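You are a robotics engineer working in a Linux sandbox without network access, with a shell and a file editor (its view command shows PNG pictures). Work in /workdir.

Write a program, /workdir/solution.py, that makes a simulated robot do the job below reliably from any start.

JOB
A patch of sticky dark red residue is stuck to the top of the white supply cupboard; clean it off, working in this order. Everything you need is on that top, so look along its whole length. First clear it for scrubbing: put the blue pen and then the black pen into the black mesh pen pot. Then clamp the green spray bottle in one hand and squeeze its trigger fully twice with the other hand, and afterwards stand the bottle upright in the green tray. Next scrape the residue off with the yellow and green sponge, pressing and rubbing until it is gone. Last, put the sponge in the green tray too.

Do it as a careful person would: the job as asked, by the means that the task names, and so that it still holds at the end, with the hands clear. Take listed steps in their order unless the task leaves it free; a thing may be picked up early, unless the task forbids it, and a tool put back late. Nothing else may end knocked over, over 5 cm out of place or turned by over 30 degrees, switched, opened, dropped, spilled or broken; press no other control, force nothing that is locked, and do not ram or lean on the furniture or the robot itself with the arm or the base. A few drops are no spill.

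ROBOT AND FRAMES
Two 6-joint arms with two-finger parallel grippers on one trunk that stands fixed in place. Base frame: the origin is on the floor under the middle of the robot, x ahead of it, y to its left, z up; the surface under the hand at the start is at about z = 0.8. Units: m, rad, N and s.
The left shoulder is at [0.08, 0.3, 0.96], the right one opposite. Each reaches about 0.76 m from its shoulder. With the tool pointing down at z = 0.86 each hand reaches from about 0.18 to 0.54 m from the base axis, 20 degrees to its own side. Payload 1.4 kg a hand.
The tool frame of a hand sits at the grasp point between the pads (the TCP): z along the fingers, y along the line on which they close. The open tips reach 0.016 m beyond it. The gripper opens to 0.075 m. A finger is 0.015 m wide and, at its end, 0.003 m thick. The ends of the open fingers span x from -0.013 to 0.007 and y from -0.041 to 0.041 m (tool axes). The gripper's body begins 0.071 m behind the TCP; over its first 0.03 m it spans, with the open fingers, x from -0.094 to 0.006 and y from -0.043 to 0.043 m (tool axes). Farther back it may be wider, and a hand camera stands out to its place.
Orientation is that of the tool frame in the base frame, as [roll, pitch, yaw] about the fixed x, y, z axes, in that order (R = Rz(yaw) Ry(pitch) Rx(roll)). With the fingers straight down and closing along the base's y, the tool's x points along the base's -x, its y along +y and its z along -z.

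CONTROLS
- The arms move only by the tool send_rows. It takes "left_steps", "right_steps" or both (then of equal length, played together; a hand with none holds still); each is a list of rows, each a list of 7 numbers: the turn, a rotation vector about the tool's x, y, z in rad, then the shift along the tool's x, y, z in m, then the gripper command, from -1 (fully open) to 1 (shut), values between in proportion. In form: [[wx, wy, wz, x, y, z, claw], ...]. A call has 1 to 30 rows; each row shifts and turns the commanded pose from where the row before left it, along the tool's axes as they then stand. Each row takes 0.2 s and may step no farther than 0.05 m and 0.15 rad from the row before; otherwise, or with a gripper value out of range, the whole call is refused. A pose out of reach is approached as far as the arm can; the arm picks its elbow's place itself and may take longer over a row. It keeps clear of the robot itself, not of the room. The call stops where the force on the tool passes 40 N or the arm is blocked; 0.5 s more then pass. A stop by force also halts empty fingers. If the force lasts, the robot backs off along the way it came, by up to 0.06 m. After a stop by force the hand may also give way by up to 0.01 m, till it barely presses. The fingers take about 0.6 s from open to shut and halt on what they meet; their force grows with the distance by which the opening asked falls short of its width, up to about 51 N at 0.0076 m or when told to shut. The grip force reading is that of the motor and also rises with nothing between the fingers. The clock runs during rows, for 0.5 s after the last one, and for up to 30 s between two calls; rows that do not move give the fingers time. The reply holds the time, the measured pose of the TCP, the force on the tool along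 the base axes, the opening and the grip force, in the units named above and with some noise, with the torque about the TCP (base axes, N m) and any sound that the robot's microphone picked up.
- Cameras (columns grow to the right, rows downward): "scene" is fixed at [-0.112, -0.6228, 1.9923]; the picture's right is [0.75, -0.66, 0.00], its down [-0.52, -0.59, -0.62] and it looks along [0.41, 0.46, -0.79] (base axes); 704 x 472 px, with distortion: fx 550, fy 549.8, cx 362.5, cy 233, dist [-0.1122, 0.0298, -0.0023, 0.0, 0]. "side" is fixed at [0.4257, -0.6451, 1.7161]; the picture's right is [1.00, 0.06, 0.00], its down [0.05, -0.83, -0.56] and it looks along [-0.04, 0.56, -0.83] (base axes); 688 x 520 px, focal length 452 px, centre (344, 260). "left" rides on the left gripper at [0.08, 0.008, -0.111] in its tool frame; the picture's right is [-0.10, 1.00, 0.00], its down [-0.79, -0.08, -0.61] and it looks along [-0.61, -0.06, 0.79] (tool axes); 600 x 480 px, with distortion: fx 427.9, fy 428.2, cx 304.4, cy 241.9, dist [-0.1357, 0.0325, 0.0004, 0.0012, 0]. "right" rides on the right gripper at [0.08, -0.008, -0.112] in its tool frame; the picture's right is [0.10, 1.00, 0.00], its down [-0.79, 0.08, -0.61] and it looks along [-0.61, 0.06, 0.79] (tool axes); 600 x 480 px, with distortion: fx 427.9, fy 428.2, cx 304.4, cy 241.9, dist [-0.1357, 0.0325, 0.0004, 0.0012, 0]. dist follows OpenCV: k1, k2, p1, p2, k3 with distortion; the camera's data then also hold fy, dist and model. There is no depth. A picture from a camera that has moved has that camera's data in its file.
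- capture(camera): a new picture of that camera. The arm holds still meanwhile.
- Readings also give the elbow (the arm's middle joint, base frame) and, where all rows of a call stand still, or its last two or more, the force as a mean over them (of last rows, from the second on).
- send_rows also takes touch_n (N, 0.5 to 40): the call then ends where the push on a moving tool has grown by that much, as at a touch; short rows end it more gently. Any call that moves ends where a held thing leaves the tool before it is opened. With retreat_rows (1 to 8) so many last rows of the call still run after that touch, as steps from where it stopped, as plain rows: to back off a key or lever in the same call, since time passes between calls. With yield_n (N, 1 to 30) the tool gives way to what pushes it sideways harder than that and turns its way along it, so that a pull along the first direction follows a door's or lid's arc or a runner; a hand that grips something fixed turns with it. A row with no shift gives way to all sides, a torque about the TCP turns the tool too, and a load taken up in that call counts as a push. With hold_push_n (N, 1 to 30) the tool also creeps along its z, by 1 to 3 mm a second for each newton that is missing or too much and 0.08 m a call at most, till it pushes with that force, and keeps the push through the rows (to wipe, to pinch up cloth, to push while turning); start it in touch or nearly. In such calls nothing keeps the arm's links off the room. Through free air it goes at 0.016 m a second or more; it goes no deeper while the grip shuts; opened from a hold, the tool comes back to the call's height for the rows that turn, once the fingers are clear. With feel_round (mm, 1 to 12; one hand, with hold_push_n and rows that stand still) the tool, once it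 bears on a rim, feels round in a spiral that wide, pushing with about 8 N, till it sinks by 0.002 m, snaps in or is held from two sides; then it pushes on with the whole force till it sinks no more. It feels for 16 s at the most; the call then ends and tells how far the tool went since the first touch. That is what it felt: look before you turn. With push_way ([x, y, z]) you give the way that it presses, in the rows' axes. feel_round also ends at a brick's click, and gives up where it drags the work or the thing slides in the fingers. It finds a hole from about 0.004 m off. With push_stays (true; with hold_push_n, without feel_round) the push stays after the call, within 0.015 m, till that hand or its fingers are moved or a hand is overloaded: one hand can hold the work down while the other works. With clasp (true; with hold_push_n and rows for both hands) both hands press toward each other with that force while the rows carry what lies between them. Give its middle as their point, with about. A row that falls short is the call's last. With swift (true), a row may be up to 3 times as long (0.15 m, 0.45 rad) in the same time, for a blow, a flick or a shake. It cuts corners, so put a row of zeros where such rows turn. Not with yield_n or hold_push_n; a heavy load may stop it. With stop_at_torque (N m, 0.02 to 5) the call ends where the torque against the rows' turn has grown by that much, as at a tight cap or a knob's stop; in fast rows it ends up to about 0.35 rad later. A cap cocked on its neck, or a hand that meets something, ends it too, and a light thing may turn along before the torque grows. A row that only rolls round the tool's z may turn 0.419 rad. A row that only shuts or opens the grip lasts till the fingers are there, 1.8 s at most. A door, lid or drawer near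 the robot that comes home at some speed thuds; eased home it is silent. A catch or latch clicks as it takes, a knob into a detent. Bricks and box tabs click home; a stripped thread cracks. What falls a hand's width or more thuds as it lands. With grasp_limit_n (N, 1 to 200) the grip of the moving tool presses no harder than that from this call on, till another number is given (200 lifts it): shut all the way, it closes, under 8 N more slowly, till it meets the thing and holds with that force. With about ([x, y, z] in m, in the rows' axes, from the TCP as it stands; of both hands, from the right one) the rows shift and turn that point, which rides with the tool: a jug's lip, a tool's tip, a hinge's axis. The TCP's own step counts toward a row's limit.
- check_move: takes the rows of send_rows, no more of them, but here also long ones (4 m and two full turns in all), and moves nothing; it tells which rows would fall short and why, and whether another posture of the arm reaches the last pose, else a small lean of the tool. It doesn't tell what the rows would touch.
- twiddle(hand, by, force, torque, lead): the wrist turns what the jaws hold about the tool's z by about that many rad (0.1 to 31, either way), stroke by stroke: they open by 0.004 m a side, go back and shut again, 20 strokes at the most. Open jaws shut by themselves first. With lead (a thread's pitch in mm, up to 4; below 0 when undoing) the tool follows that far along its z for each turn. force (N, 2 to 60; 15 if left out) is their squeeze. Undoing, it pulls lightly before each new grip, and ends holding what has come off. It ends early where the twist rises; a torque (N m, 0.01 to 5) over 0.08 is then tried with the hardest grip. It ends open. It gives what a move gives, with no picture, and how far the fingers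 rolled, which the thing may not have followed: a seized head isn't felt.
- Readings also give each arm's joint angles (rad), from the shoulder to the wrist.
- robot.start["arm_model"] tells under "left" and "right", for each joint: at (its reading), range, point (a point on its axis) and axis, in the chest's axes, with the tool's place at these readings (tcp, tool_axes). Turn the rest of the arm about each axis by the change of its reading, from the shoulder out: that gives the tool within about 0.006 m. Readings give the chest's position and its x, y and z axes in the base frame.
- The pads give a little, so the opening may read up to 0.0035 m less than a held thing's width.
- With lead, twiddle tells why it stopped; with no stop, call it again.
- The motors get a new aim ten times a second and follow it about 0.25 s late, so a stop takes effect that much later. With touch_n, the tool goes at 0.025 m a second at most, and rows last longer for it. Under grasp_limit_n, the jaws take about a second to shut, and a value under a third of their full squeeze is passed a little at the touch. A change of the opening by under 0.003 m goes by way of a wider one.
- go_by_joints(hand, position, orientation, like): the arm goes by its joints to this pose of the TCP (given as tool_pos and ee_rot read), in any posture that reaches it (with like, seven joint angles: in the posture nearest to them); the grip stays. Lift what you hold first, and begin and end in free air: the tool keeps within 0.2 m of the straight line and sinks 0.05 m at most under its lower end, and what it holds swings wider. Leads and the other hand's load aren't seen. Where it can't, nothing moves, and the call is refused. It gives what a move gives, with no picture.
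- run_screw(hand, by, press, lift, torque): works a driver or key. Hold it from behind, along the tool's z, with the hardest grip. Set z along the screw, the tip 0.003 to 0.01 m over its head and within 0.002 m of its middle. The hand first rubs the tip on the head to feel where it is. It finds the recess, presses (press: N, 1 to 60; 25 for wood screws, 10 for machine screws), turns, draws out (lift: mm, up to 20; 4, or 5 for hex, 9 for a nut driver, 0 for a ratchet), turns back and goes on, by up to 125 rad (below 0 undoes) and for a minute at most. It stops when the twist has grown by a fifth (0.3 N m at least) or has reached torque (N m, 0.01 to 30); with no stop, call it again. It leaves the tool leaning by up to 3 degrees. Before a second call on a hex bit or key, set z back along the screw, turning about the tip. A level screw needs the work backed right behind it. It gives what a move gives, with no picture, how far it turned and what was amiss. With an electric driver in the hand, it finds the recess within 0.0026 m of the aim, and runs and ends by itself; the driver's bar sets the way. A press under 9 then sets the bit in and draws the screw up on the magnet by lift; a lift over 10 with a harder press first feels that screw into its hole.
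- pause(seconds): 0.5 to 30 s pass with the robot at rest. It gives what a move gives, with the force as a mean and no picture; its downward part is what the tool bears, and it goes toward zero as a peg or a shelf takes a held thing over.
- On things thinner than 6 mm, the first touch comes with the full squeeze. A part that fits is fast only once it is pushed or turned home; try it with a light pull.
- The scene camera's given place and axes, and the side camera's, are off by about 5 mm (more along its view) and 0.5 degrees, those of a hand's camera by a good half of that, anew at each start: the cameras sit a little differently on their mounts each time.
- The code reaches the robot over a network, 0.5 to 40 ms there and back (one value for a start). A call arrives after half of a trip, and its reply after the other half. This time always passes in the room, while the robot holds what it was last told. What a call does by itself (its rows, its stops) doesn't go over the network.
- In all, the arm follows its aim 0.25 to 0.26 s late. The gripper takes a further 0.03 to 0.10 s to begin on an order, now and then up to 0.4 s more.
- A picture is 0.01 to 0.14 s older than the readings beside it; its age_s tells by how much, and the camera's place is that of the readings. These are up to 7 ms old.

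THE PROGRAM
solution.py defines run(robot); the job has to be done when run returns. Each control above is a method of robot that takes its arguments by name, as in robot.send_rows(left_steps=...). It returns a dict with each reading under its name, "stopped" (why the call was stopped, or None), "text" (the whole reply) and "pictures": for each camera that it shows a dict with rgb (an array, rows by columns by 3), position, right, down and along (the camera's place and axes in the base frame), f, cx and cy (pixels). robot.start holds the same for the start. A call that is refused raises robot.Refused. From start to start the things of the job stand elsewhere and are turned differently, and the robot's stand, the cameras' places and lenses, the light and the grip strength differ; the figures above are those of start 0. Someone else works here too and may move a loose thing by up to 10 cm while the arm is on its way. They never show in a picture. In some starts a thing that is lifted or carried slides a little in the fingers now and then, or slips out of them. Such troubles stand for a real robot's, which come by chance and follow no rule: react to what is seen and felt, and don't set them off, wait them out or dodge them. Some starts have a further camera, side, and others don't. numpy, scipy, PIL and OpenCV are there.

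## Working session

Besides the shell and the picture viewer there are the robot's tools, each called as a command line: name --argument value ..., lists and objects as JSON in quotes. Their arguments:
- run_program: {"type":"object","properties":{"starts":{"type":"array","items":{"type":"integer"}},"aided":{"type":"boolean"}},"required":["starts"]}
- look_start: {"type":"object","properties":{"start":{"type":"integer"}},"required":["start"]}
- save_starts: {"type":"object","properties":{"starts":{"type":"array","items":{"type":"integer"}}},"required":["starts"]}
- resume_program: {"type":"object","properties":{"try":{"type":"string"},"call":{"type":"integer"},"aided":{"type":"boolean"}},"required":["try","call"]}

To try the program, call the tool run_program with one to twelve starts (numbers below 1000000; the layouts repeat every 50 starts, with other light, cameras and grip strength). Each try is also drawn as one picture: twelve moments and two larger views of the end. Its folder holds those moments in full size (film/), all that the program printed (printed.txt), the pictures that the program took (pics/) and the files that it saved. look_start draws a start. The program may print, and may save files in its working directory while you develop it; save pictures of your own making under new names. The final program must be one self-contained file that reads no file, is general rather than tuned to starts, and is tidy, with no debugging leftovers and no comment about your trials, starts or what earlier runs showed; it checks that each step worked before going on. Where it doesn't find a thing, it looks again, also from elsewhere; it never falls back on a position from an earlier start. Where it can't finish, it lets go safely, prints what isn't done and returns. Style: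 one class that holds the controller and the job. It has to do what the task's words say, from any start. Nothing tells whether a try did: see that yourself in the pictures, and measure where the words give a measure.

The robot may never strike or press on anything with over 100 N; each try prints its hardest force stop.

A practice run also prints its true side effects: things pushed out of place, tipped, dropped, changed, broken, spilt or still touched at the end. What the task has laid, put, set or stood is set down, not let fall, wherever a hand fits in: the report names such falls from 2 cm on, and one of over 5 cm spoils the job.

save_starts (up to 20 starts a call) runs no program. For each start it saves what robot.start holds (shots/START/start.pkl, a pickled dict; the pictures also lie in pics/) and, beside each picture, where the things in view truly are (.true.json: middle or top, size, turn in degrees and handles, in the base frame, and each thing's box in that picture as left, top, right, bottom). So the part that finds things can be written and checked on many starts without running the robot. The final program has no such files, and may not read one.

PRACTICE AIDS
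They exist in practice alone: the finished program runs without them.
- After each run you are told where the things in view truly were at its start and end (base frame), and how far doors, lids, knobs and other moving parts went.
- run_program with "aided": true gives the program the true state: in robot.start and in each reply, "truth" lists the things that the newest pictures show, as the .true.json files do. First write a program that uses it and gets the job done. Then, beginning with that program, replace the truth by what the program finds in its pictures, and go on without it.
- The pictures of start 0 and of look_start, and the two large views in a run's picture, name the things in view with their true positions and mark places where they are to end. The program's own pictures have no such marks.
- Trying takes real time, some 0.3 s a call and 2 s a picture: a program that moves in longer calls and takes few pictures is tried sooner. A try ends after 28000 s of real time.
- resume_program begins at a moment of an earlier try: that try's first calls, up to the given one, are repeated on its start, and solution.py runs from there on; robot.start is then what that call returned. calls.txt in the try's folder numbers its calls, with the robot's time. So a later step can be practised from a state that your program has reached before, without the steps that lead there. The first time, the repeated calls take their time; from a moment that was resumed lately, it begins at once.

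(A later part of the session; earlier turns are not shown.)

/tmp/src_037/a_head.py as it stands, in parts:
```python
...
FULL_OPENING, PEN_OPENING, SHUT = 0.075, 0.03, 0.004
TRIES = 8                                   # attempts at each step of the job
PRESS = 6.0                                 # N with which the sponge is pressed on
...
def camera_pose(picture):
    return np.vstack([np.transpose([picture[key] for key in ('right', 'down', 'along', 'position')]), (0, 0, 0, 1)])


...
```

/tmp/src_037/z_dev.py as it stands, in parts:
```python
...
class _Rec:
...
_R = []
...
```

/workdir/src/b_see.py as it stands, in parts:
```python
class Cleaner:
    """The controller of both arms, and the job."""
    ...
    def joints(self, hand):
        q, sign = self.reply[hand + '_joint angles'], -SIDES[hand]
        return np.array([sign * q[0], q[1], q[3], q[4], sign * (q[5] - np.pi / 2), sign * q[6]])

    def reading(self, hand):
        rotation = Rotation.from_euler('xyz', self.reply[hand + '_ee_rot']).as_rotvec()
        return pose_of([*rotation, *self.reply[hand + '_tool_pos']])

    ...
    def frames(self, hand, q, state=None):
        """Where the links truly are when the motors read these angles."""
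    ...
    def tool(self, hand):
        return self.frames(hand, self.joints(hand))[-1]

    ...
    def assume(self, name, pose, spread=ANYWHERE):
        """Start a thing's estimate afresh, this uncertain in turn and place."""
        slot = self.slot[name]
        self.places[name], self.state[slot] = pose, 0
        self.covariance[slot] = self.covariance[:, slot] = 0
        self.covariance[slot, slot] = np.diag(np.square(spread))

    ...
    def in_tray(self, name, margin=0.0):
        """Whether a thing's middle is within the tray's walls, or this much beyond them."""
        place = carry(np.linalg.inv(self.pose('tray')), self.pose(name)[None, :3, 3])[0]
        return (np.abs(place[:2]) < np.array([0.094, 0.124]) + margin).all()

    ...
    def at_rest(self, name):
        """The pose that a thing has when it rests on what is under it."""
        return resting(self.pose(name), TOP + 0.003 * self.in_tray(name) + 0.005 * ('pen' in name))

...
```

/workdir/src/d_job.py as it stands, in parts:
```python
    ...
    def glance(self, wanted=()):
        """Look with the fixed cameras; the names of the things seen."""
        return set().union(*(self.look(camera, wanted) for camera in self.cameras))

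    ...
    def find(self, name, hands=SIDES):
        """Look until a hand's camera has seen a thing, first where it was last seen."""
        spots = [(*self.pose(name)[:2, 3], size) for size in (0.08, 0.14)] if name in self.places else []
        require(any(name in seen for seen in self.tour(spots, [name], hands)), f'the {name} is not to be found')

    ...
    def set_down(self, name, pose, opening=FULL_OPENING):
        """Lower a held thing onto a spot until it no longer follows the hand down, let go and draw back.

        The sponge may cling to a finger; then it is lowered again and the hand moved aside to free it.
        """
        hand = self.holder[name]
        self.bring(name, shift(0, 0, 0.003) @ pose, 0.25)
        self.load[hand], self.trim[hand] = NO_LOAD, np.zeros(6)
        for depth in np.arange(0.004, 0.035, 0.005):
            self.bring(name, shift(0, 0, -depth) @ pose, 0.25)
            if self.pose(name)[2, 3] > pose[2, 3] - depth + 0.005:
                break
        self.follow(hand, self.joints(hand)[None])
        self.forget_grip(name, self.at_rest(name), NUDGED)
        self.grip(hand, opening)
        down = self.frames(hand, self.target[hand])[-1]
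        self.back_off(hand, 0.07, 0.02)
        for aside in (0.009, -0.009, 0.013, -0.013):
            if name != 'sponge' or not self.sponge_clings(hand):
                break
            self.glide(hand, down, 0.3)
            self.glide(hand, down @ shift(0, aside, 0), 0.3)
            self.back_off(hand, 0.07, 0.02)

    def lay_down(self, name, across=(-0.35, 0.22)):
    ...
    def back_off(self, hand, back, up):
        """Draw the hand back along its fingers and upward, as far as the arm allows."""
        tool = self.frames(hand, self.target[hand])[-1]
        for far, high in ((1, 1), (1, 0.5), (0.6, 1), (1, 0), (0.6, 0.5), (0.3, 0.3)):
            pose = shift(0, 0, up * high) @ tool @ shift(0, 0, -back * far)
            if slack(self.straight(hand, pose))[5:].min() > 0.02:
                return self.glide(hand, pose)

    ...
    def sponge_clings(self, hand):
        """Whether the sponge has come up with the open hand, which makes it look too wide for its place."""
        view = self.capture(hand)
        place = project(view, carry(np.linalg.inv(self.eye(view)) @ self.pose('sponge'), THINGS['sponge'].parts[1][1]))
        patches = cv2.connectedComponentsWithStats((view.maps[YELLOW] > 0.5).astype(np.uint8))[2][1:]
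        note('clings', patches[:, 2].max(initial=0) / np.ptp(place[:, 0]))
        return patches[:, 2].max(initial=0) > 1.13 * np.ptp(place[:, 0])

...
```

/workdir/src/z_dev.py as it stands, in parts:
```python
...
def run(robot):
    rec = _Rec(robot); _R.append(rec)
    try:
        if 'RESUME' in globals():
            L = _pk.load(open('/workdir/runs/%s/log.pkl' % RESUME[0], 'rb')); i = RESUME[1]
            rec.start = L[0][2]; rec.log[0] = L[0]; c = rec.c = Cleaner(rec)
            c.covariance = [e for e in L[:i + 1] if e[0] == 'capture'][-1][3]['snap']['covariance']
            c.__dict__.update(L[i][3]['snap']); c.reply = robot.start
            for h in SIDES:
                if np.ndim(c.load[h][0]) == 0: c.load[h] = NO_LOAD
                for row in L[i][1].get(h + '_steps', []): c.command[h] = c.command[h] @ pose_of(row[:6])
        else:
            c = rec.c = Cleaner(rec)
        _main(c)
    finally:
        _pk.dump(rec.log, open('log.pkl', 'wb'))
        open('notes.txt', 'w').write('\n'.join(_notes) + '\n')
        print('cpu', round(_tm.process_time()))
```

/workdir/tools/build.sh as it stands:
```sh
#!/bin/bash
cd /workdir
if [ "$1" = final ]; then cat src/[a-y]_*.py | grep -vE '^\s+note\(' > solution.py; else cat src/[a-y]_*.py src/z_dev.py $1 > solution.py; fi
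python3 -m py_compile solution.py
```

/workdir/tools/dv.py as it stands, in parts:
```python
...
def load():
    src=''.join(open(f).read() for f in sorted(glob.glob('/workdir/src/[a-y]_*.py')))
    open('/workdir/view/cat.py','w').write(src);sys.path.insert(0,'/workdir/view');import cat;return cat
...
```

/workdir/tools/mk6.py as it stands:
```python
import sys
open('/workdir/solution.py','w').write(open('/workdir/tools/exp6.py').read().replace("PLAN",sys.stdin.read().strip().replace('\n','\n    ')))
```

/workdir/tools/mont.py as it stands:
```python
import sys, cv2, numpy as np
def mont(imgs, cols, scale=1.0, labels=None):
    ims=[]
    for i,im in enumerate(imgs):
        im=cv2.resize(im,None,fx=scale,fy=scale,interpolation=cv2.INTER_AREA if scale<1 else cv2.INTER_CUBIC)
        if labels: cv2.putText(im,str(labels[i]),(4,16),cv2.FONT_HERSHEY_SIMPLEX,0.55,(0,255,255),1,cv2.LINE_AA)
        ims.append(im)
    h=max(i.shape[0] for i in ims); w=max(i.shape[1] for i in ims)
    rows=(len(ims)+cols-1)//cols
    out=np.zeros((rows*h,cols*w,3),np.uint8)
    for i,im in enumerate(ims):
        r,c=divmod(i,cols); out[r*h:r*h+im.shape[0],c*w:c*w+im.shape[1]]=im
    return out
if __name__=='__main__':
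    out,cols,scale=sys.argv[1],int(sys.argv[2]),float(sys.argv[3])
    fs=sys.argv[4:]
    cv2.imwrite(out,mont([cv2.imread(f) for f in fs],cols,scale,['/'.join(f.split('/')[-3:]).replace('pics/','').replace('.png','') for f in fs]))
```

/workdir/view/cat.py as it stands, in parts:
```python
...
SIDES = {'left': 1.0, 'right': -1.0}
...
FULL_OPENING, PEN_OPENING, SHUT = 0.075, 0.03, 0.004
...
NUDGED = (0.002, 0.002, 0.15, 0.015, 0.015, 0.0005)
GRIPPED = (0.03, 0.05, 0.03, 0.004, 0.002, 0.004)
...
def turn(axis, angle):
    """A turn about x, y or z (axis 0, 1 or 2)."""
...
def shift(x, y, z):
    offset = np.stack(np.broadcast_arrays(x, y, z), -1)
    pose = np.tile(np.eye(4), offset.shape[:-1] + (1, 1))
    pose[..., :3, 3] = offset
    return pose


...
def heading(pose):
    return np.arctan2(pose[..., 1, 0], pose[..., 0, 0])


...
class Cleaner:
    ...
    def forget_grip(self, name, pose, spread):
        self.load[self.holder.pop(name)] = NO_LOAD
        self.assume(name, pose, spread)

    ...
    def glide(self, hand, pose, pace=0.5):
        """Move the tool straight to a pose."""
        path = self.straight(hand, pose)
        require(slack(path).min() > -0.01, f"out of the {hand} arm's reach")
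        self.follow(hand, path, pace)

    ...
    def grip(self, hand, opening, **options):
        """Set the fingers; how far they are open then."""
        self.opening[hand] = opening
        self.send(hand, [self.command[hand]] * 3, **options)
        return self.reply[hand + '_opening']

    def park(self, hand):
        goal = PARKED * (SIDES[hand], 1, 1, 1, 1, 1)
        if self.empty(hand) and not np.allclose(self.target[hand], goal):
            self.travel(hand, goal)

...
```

View /workdir/view/a.png

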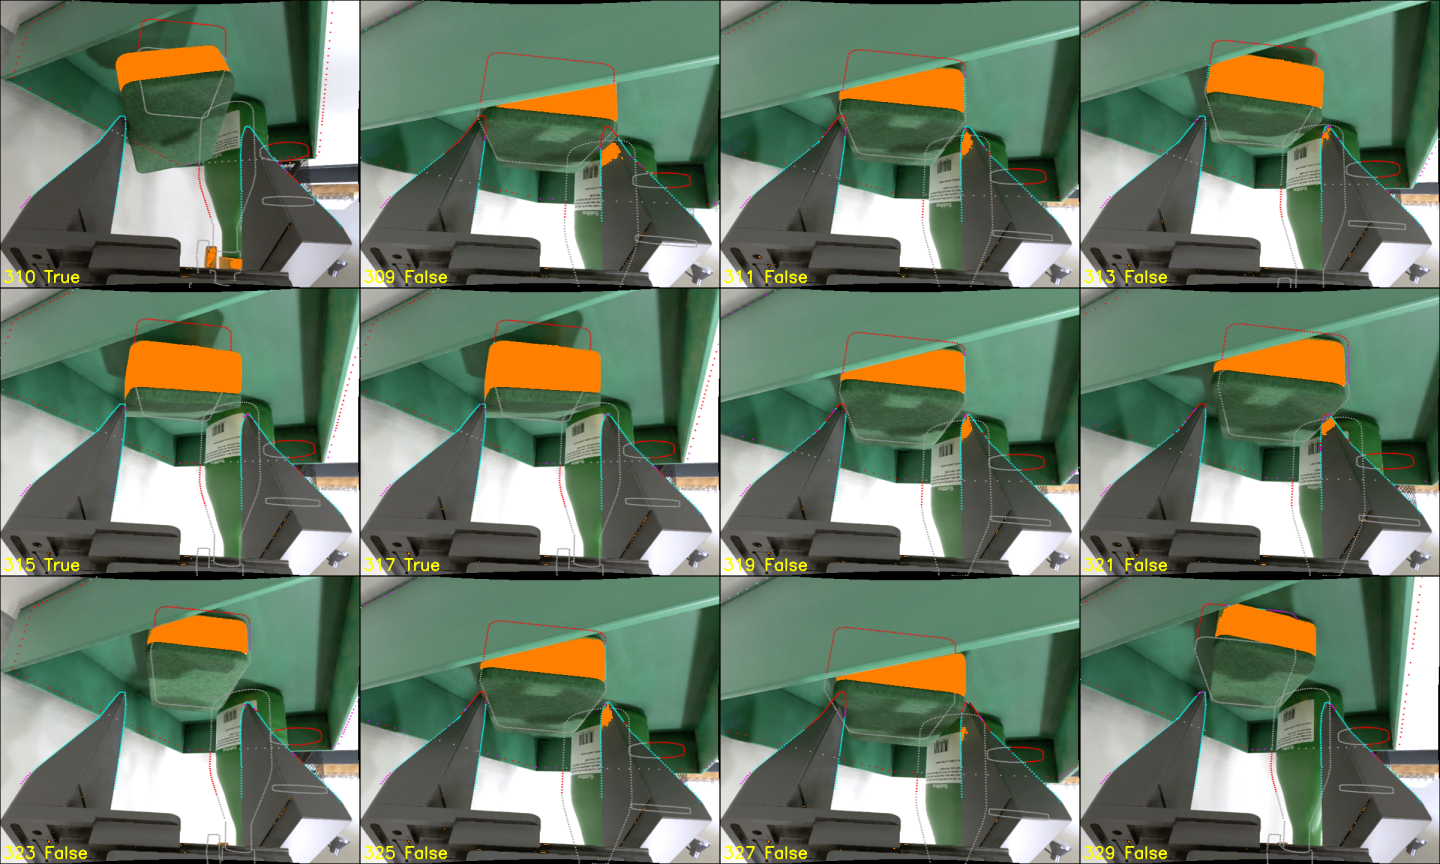

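```bash
cd /workdir && python3 - <<'EOF'
def edit(p,*pairs):
    s=open(p).read()
    for a,b in pairs:
        assert s.count(a)==1,(a,s.count(a))
        s=s.replace(a,b)
    open(p,'w').write(s)
edit('src/d_job.py',
("""        self.forget_grip(name, self.at_rest(name), NUDGED)
        self.grip(hand, opening)
        down = self.frames(hand, self.target[hand])[-1]
        self.back_off(hand, 0.07, 0.02)
        for aside in (0.009, -0.009, 0.013, -0.013):
            if name != 'sponge' or not self.sponge_clings(hand):
                break
            self.glide(hand, down, 0.3)
            self.glide(hand, down @ shift(0, aside, 0), 0.3)
            self.back_off(hand, 0.07, 0.02)
""","""        self.let_go(name, opening)

    def let_go(self, name, opening):
        \"\"\"Open the fingers and draw back; a sponge that clings to one is lowered again and nudged free of both.\"\"\"
        hand = self.holder[name]
        down = self.frames(hand, self.target[hand])[-1]
        self.forget_grip(name, self.at_rest(name), NUDGED)
        self.grip(hand, opening)
        self.back_off(hand, 0.07, 0.02)
        for side in (1, -1, 1):
            if name != 'sponge' or not self.sponge_clings(hand):
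                break
            for aside in (0, 0.008, -0.008, -0.003):
                self.glide(hand, down @ shift(0, side * aside, 0), 0.3)
            self.back_off(hand, 0.07, 0.02)
"""),
("""        \"\"\"Lower a held thing onto a spot until it no longer follows the hand down, let go and draw back.

        The sponge may cling to a finger; then it is lowered again and the hand moved aside to free it.
        \"\"\"
""","""        \"\"\"Lower a held thing onto a spot until it no longer follows the hand down, and let go.\"\"\"
"""))
EOF
cat > tools/x_b.py <<'EOF'
def run(robot):
    rec = _Rec(robot); _R.append(rec)
    rec.start = _pk.load(open('/workdir/shots/36/start.pkl', 'rb')); rec.log[0] = ('start', {}, rec.start, None)
    c = rec.c = Cleaner(rec); c.reply = robot.start
    try:
        c.command = {h: c.reading(h) for h in SIDES}; c.target = {h: c.joints(h) for h in SIDES}
        c.white['right'] = np.array([119.9, 108.9, 83.7], np.float32)
        c.assume('tray', shift(.57, -.01, .8), NUDGED); c.assume('wiper', shift(.57, -.35, .8), NUDGED); c.assume('pot', shift(.515, .249, .8), NUDGED)
        c.assume('bottle', shift(.57, .064, .803) @ turn(2, np.radians(34)), NUDGED); c.potted = ['blue pen', 'black pen']
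        c.holder['sponge'] = 'right'; c.opening['right'] = 0
        c.assume('sponge', np.linalg.inv(c.tool('right')) @ shift(.578, -.049, .803) @ turn(2, heading(c.tool('right'))), GRIPPED)
        c.let_go('sponge', FULL_OPENING)
        c.find('sponge'); print(c.in_tray('sponge'))
        for h in SIDES: c.park(h)
        c.glance()
    finally:
        _pk.dump(rec.log, open('log.pkl', 'wb')); print('\n'.join(_notes))
EOF
tools/build.sh tools/x_b.py
```

```text
(no output)
```

resume_program --try "038_start36" --call 267 --aided true

```text
start 36: the program ran to its end; ended at 507 s after 9 calls; force stops 0; side effects: none; picture: runs/045_start36/film.png
truly, at the start (base frame, m): pen middle [0.351, 0.296, 0.805], turned -156.0 degrees; pen pot middle [0.515, 0.249, 0.849], turned -102.0 degrees; pen middle [0.378, 0.068, 0.805], turned -115.0 degrees; small spray bottle middle [0.398, -0.05, 0.912], turned -180.0 degrees; small spray bottle trigger middle [0.429, -0.05, 0.98], turned to -0.0 degrees (shut 0.0, open 20.0); returns tray top [0.57, -0.01, 0.803], turned 0.0 degrees; sponge middle [0.432, -0.331, 0.816]; returns tray middle [0.57, -0.01, 0.825], turned 180.0 degrees; whiteboard wiper middle [0.57, -0.35, 0.814], turned -180.0 degrees; packed tray middle [0.426, 0.55, 0.755], turned -90.0 degrees; right supply cupboard door middle [0.275, -0.249, 0.541], turned to 0.0 degrees (shut 0.0, open 108.0); left supply cupboard door middle [0.275, 0.149, 0.541], turned to 0.0 degrees (shut 0.0, open 108.0)
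truly, at the end (base frame, m): pen middle [0.52, 0.244, 0.863], turned 168.0 degrees; pen pot middle [0.515, 0.249, 0.849], turned -102.0 degrees; pen middle [0.522, 0.257, 0.864], turned 166.0 degrees; small spray bottle middle [0.563, 0.059, 0.915], turned -146.0 degrees; small spray bottle trigger middle [0.588, 0.076, 0.983], turned to -0.0 degrees (shut 0.0, open 20.0); returns tray top [0.57, -0.01, 0.803], turned 0.0 degrees; sponge middle [0.576, -0.049, 0.819]; returns tray middle [0.57, -0.01, 0.825], turned 180.0 degrees
truly, parts that move: small spray bottle trigger turns from 0 (shut) to 20 (open) degrees: -0 at the start, -0 to -0 on the way, -0 at the end; right supply cupboard door turns from 0 (shut) to 108 (open) degrees: 0 at the start, 0 to 0 on the way, 0 at the end; left supply cupboard door turns from 0 (shut) to 108 (open) degrees: 0 at the start, 0 to 0 on the way, 0 at the end
True
4: clings 0.9685
```

```bash
cd /workdir && python3 - <<'EOF'
s=open('tools/x_b.py').read()
s=s.replace("""        c.assume('sponge', np.linalg.inv(c.tool('right')) @ shift(.578, -.049, .803) @ turn(2, heading(c.tool('right'))), GRIPPED)
""","""        c.reply = dict(robot.start); c.reply['right_joint angles'] = [0.394, 0.944, 0.0, 1.087, 0.585, 1.241, -0.613]
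        c.target['right'] = c.joints('right'); c.opening['right'] = FULL_OPENING
        c.assume('sponge', np.linalg.inv(c.tool('right')) @ shift(.578, -.049, .803) @ turn(2, heading(c.tool('right'))), GRIPPED)
        def fake(*a):
            c.reply = robot.start; c.target['right'] = c.joints('right'); c.drift['right'] = np.array([1., -1, 1, 1, -1, 1]) * 0; del c.back_off, c.grip
        c.back_off, c.grip = fake, lambda *a: None
""")
open('tools/x_c.py','w').write(s)
EOF
tools/build.sh tools/x_c.py
```

```text
(no output)
```

resume_program --try "038_start36" --call 268 --aided true

```text
start 36: the program ran to its end; ended at 515 s after 13 calls; force stops 0; side effects: none; picture: runs/046_start36/film.png
truly, at the start (base frame, m): pen middle [0.351, 0.296, 0.805], turned -156.0 degrees; pen pot middle [0.515, 0.249, 0.849], turned -102.0 degrees; pen middle [0.378, 0.068, 0.805], turned -115.0 degrees; small spray bottle middle [0.398, -0.05, 0.912], turned -180.0 degrees; small spray bottle trigger middle [0.429, -0.05, 0.98], turned to -0.0 degrees (shut 0.0, open 20.0); returns tray top [0.57, -0.01, 0.803], turned 0.0 degrees; sponge middle [0.432, -0.331, 0.816]; returns tray middle [0.57, -0.01, 0.825], turned 180.0 degrees; whiteboard wiper middle [0.57, -0.35, 0.814], turned -180.0 degrees; packed tray middle [0.426, 0.55, 0.755], turned -90.0 degrees; right supply cupboard door middle [0.275, -0.249, 0.541], turned to 0.0 degrees (shut 0.0, open 108.0); left supply cupboard door middle [0.275, 0.149, 0.541], turned to 0.0 degrees (shut 0.0, open 108.0)
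truly, at the end (base frame, m): pen middle [0.52, 0.244, 0.863], turned 168.0 degrees; pen pot middle [0.515, 0.249, 0.849], turned -102.0 degrees; pen middle [0.522, 0.257, 0.864], turned 166.0 degrees; small spray bottle middle [0.563, 0.059, 0.915], turned -146.0 degrees; small spray bottle trigger middle [0.588, 0.076, 0.983], turned to -0.0 degrees (shut 0.0, open 20.0); returns tray top [0.57, -0.01, 0.803], turned 0.0 degrees; sponge middle [0.584, -0.041, 0.819]; returns tray middle [0.57, -0.01, 0.825], turned 180.0 degrees
truly, parts that move: small spray bottle trigger turns from 0 (shut) to 20 (open) degrees: -0 at the start, -0 to -0 on the way, -0 at the end; right supply cupboard door turns from 0 (shut) to 108 (open) degrees: 0 at the start, 0 to 0 on the way, 0 at the end; left supply cupboard door turns from 0 (shut) to 108 (open) degrees: 0 at the start, 0 to 0 on the way, 0 at the end
True
2: clings 1.24
8: clings 0.9303
```

```bash
cd /workdir && sed -i 's/^TRIES = 8  /TRIES = 12 /' src/a_head.py && grep -n '^TRIES' src/a_head.py && tools/build.sh tools/x_all.py && cat > /tmp/t73.py <<'EOF'
"""last scrub-check pictures of runs without a log, rectified with the given camera data"""
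import sys,glob,json,cv2,numpy as np;sys.path.insert(0,'/workdir/tools')
from mont import mont
ims=[]
for a in sys.argv[1:]:
    d='/workdir/runs/'+a.replace(':','_start');fs=sorted(glob.glob(d+'/pics/*.png'));cams=[f.split('_')[-1][:-4] for f in fs]
    num=[int(f.split('/')[-1][:3]) for f in fs]
    # the last left picture that follows a long run of strokes, and those right after it
    k=max(i for i in range(1,len(fs)) if cams[i]=='left' and num[i]-num[i-1]>25)
    sel=[k]
    while cams[sel[-1]+1]=='left': sel.append(sel[-1]+1)
    for i in sel[:2]:
        j=json.load(open(fs[i][:-4]+'.json'));im=cv2.imread(fs[i])
        g=np.mgrid[.66:.26:-.001,.05:-.35:-.001].transpose(1,2,0);P=np.dstack([g,np.full(g.shape[:2],.8)]).reshape(-1,3)-j['position']
        Q=P@np.array([j['right'],j['down'],j['along']]).T;x=Q[:,:2]/np.maximum(Q[:,2:],1e-3);r=(x**2).sum(1,keepdims=True)
        px=(x*(1+j['dist'][0]*r+j['dist'][1]*r*r)*j['f']+(j['cx'],j['cy'])).reshape(400,400,2).astype('f')
        o=cv2.remap(im,px,None,cv2.INTER_LINEAR).astype('f');w=np.percentile(o[o.sum(2)>0],85,axis=0);o=np.clip(o/w*215,0,255).astype('uint8')
        cv2.putText(o,a+' #%d'%num[i],(5,20),0,.6,(0,255,0),2);ims.append(o)
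cv2.imwrite('/workdir/view/a.png',mont(ims,4,1))
EOF
python3 /tmp/t73.py 038:30 038:31 038:32 038:33 038:34 038:35 038:36 038:37 038:38 038:39
```

```text
22:TRIES = 12                                  # attempts at each step of the job
```

View /workdir/view/a.png

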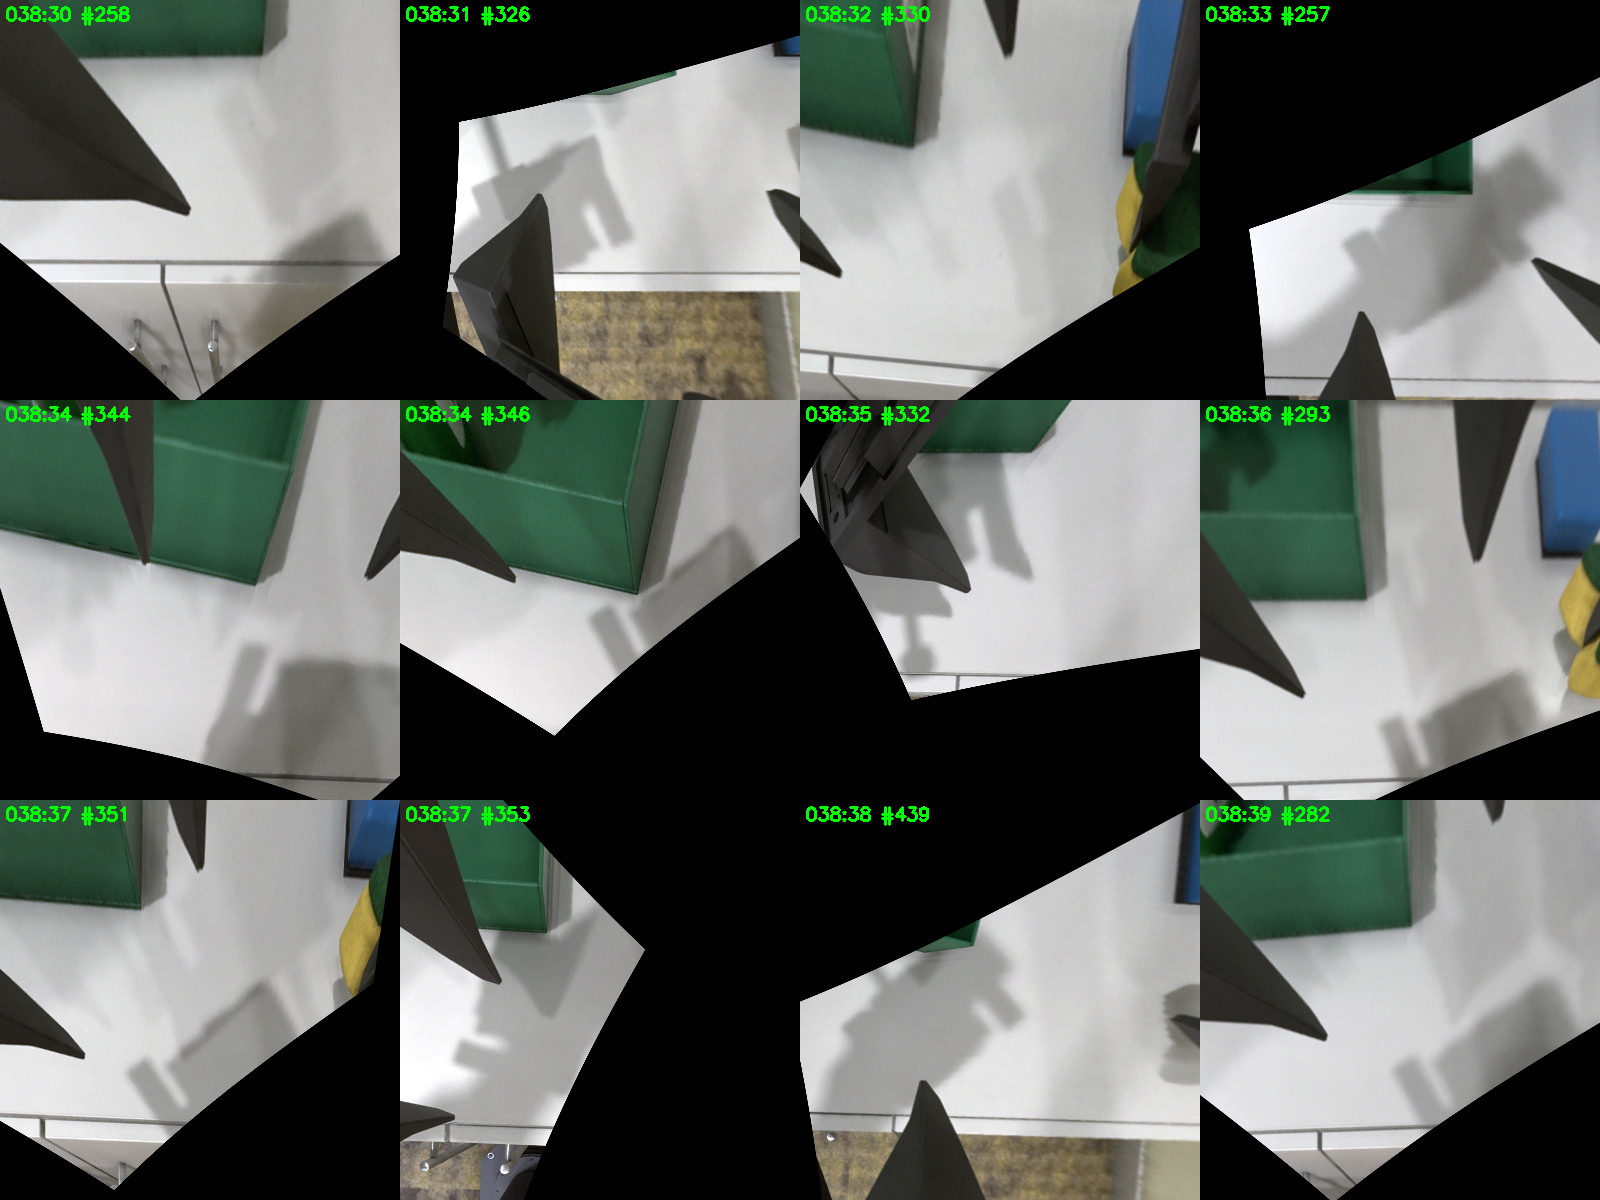

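```bash
cd /workdir && ls runs/038_start30/pics | grep png | tail -12 | tr '\n' ' '; python3 - <<'EOF'
import cv2,numpy as np,json,glob,sys
sys.path.insert(0,'tools')
from mont import mont
ims=[]
fs=[f for f in sorted(glob.glob('runs/038_start30/pics/*.png'))]
lefts=[f for f in fs if f.endswith('left.png') and int(f.split('/')[-1][:3])>170]
for f in [[f for f in fs if f.endswith('right.png')][1]]+lefts[:3]:
    j=json.load(open(f[:-4]+'.json'));im=cv2.imread(f)
    g=np.mgrid[.58:.38:-.0004,-.08:-.28:-.0004].transpose(1,2,0)[:500,:500];P=np.dstack([g,np.full(g.shape[:2],.8)]).reshape(-1,3)-j['position']
    Q=P@np.array([j['right'],j['down'],j['along']]).T;x=Q[:,:2]/np.maximum(Q[:,2:],1e-3);r=(x**2).sum(1,keepdims=True)
    px=(x*(1+j['dist'][0]*r+j['dist'][1]*r*r)*j['f']+(j['cx'],j['cy'])).reshape(500,500,2).astype('f')
    o=cv2.remap(im,px,None,cv2.INTER_CUBIC).astype('f');w=np.percentile(o[o.sum(2)>0],70,axis=0);o=np.clip((o/w-1)*450+190,0,255).astype('uint8')
    cv2.putText(o,f[-14:-4],(5,20),0,.6,(0,255,0),2);ims.append(o)
cv2.imwrite('view/a.png',mont(ims,4,.9))
EOF
```

```text
173_scene.png 176_right.png 178_right.png 181_right.png 185_right.png 223_left.png 258_left.png 261_scene.png 262_side.png 265_scene.png 266_side.png 273_right.png 
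```

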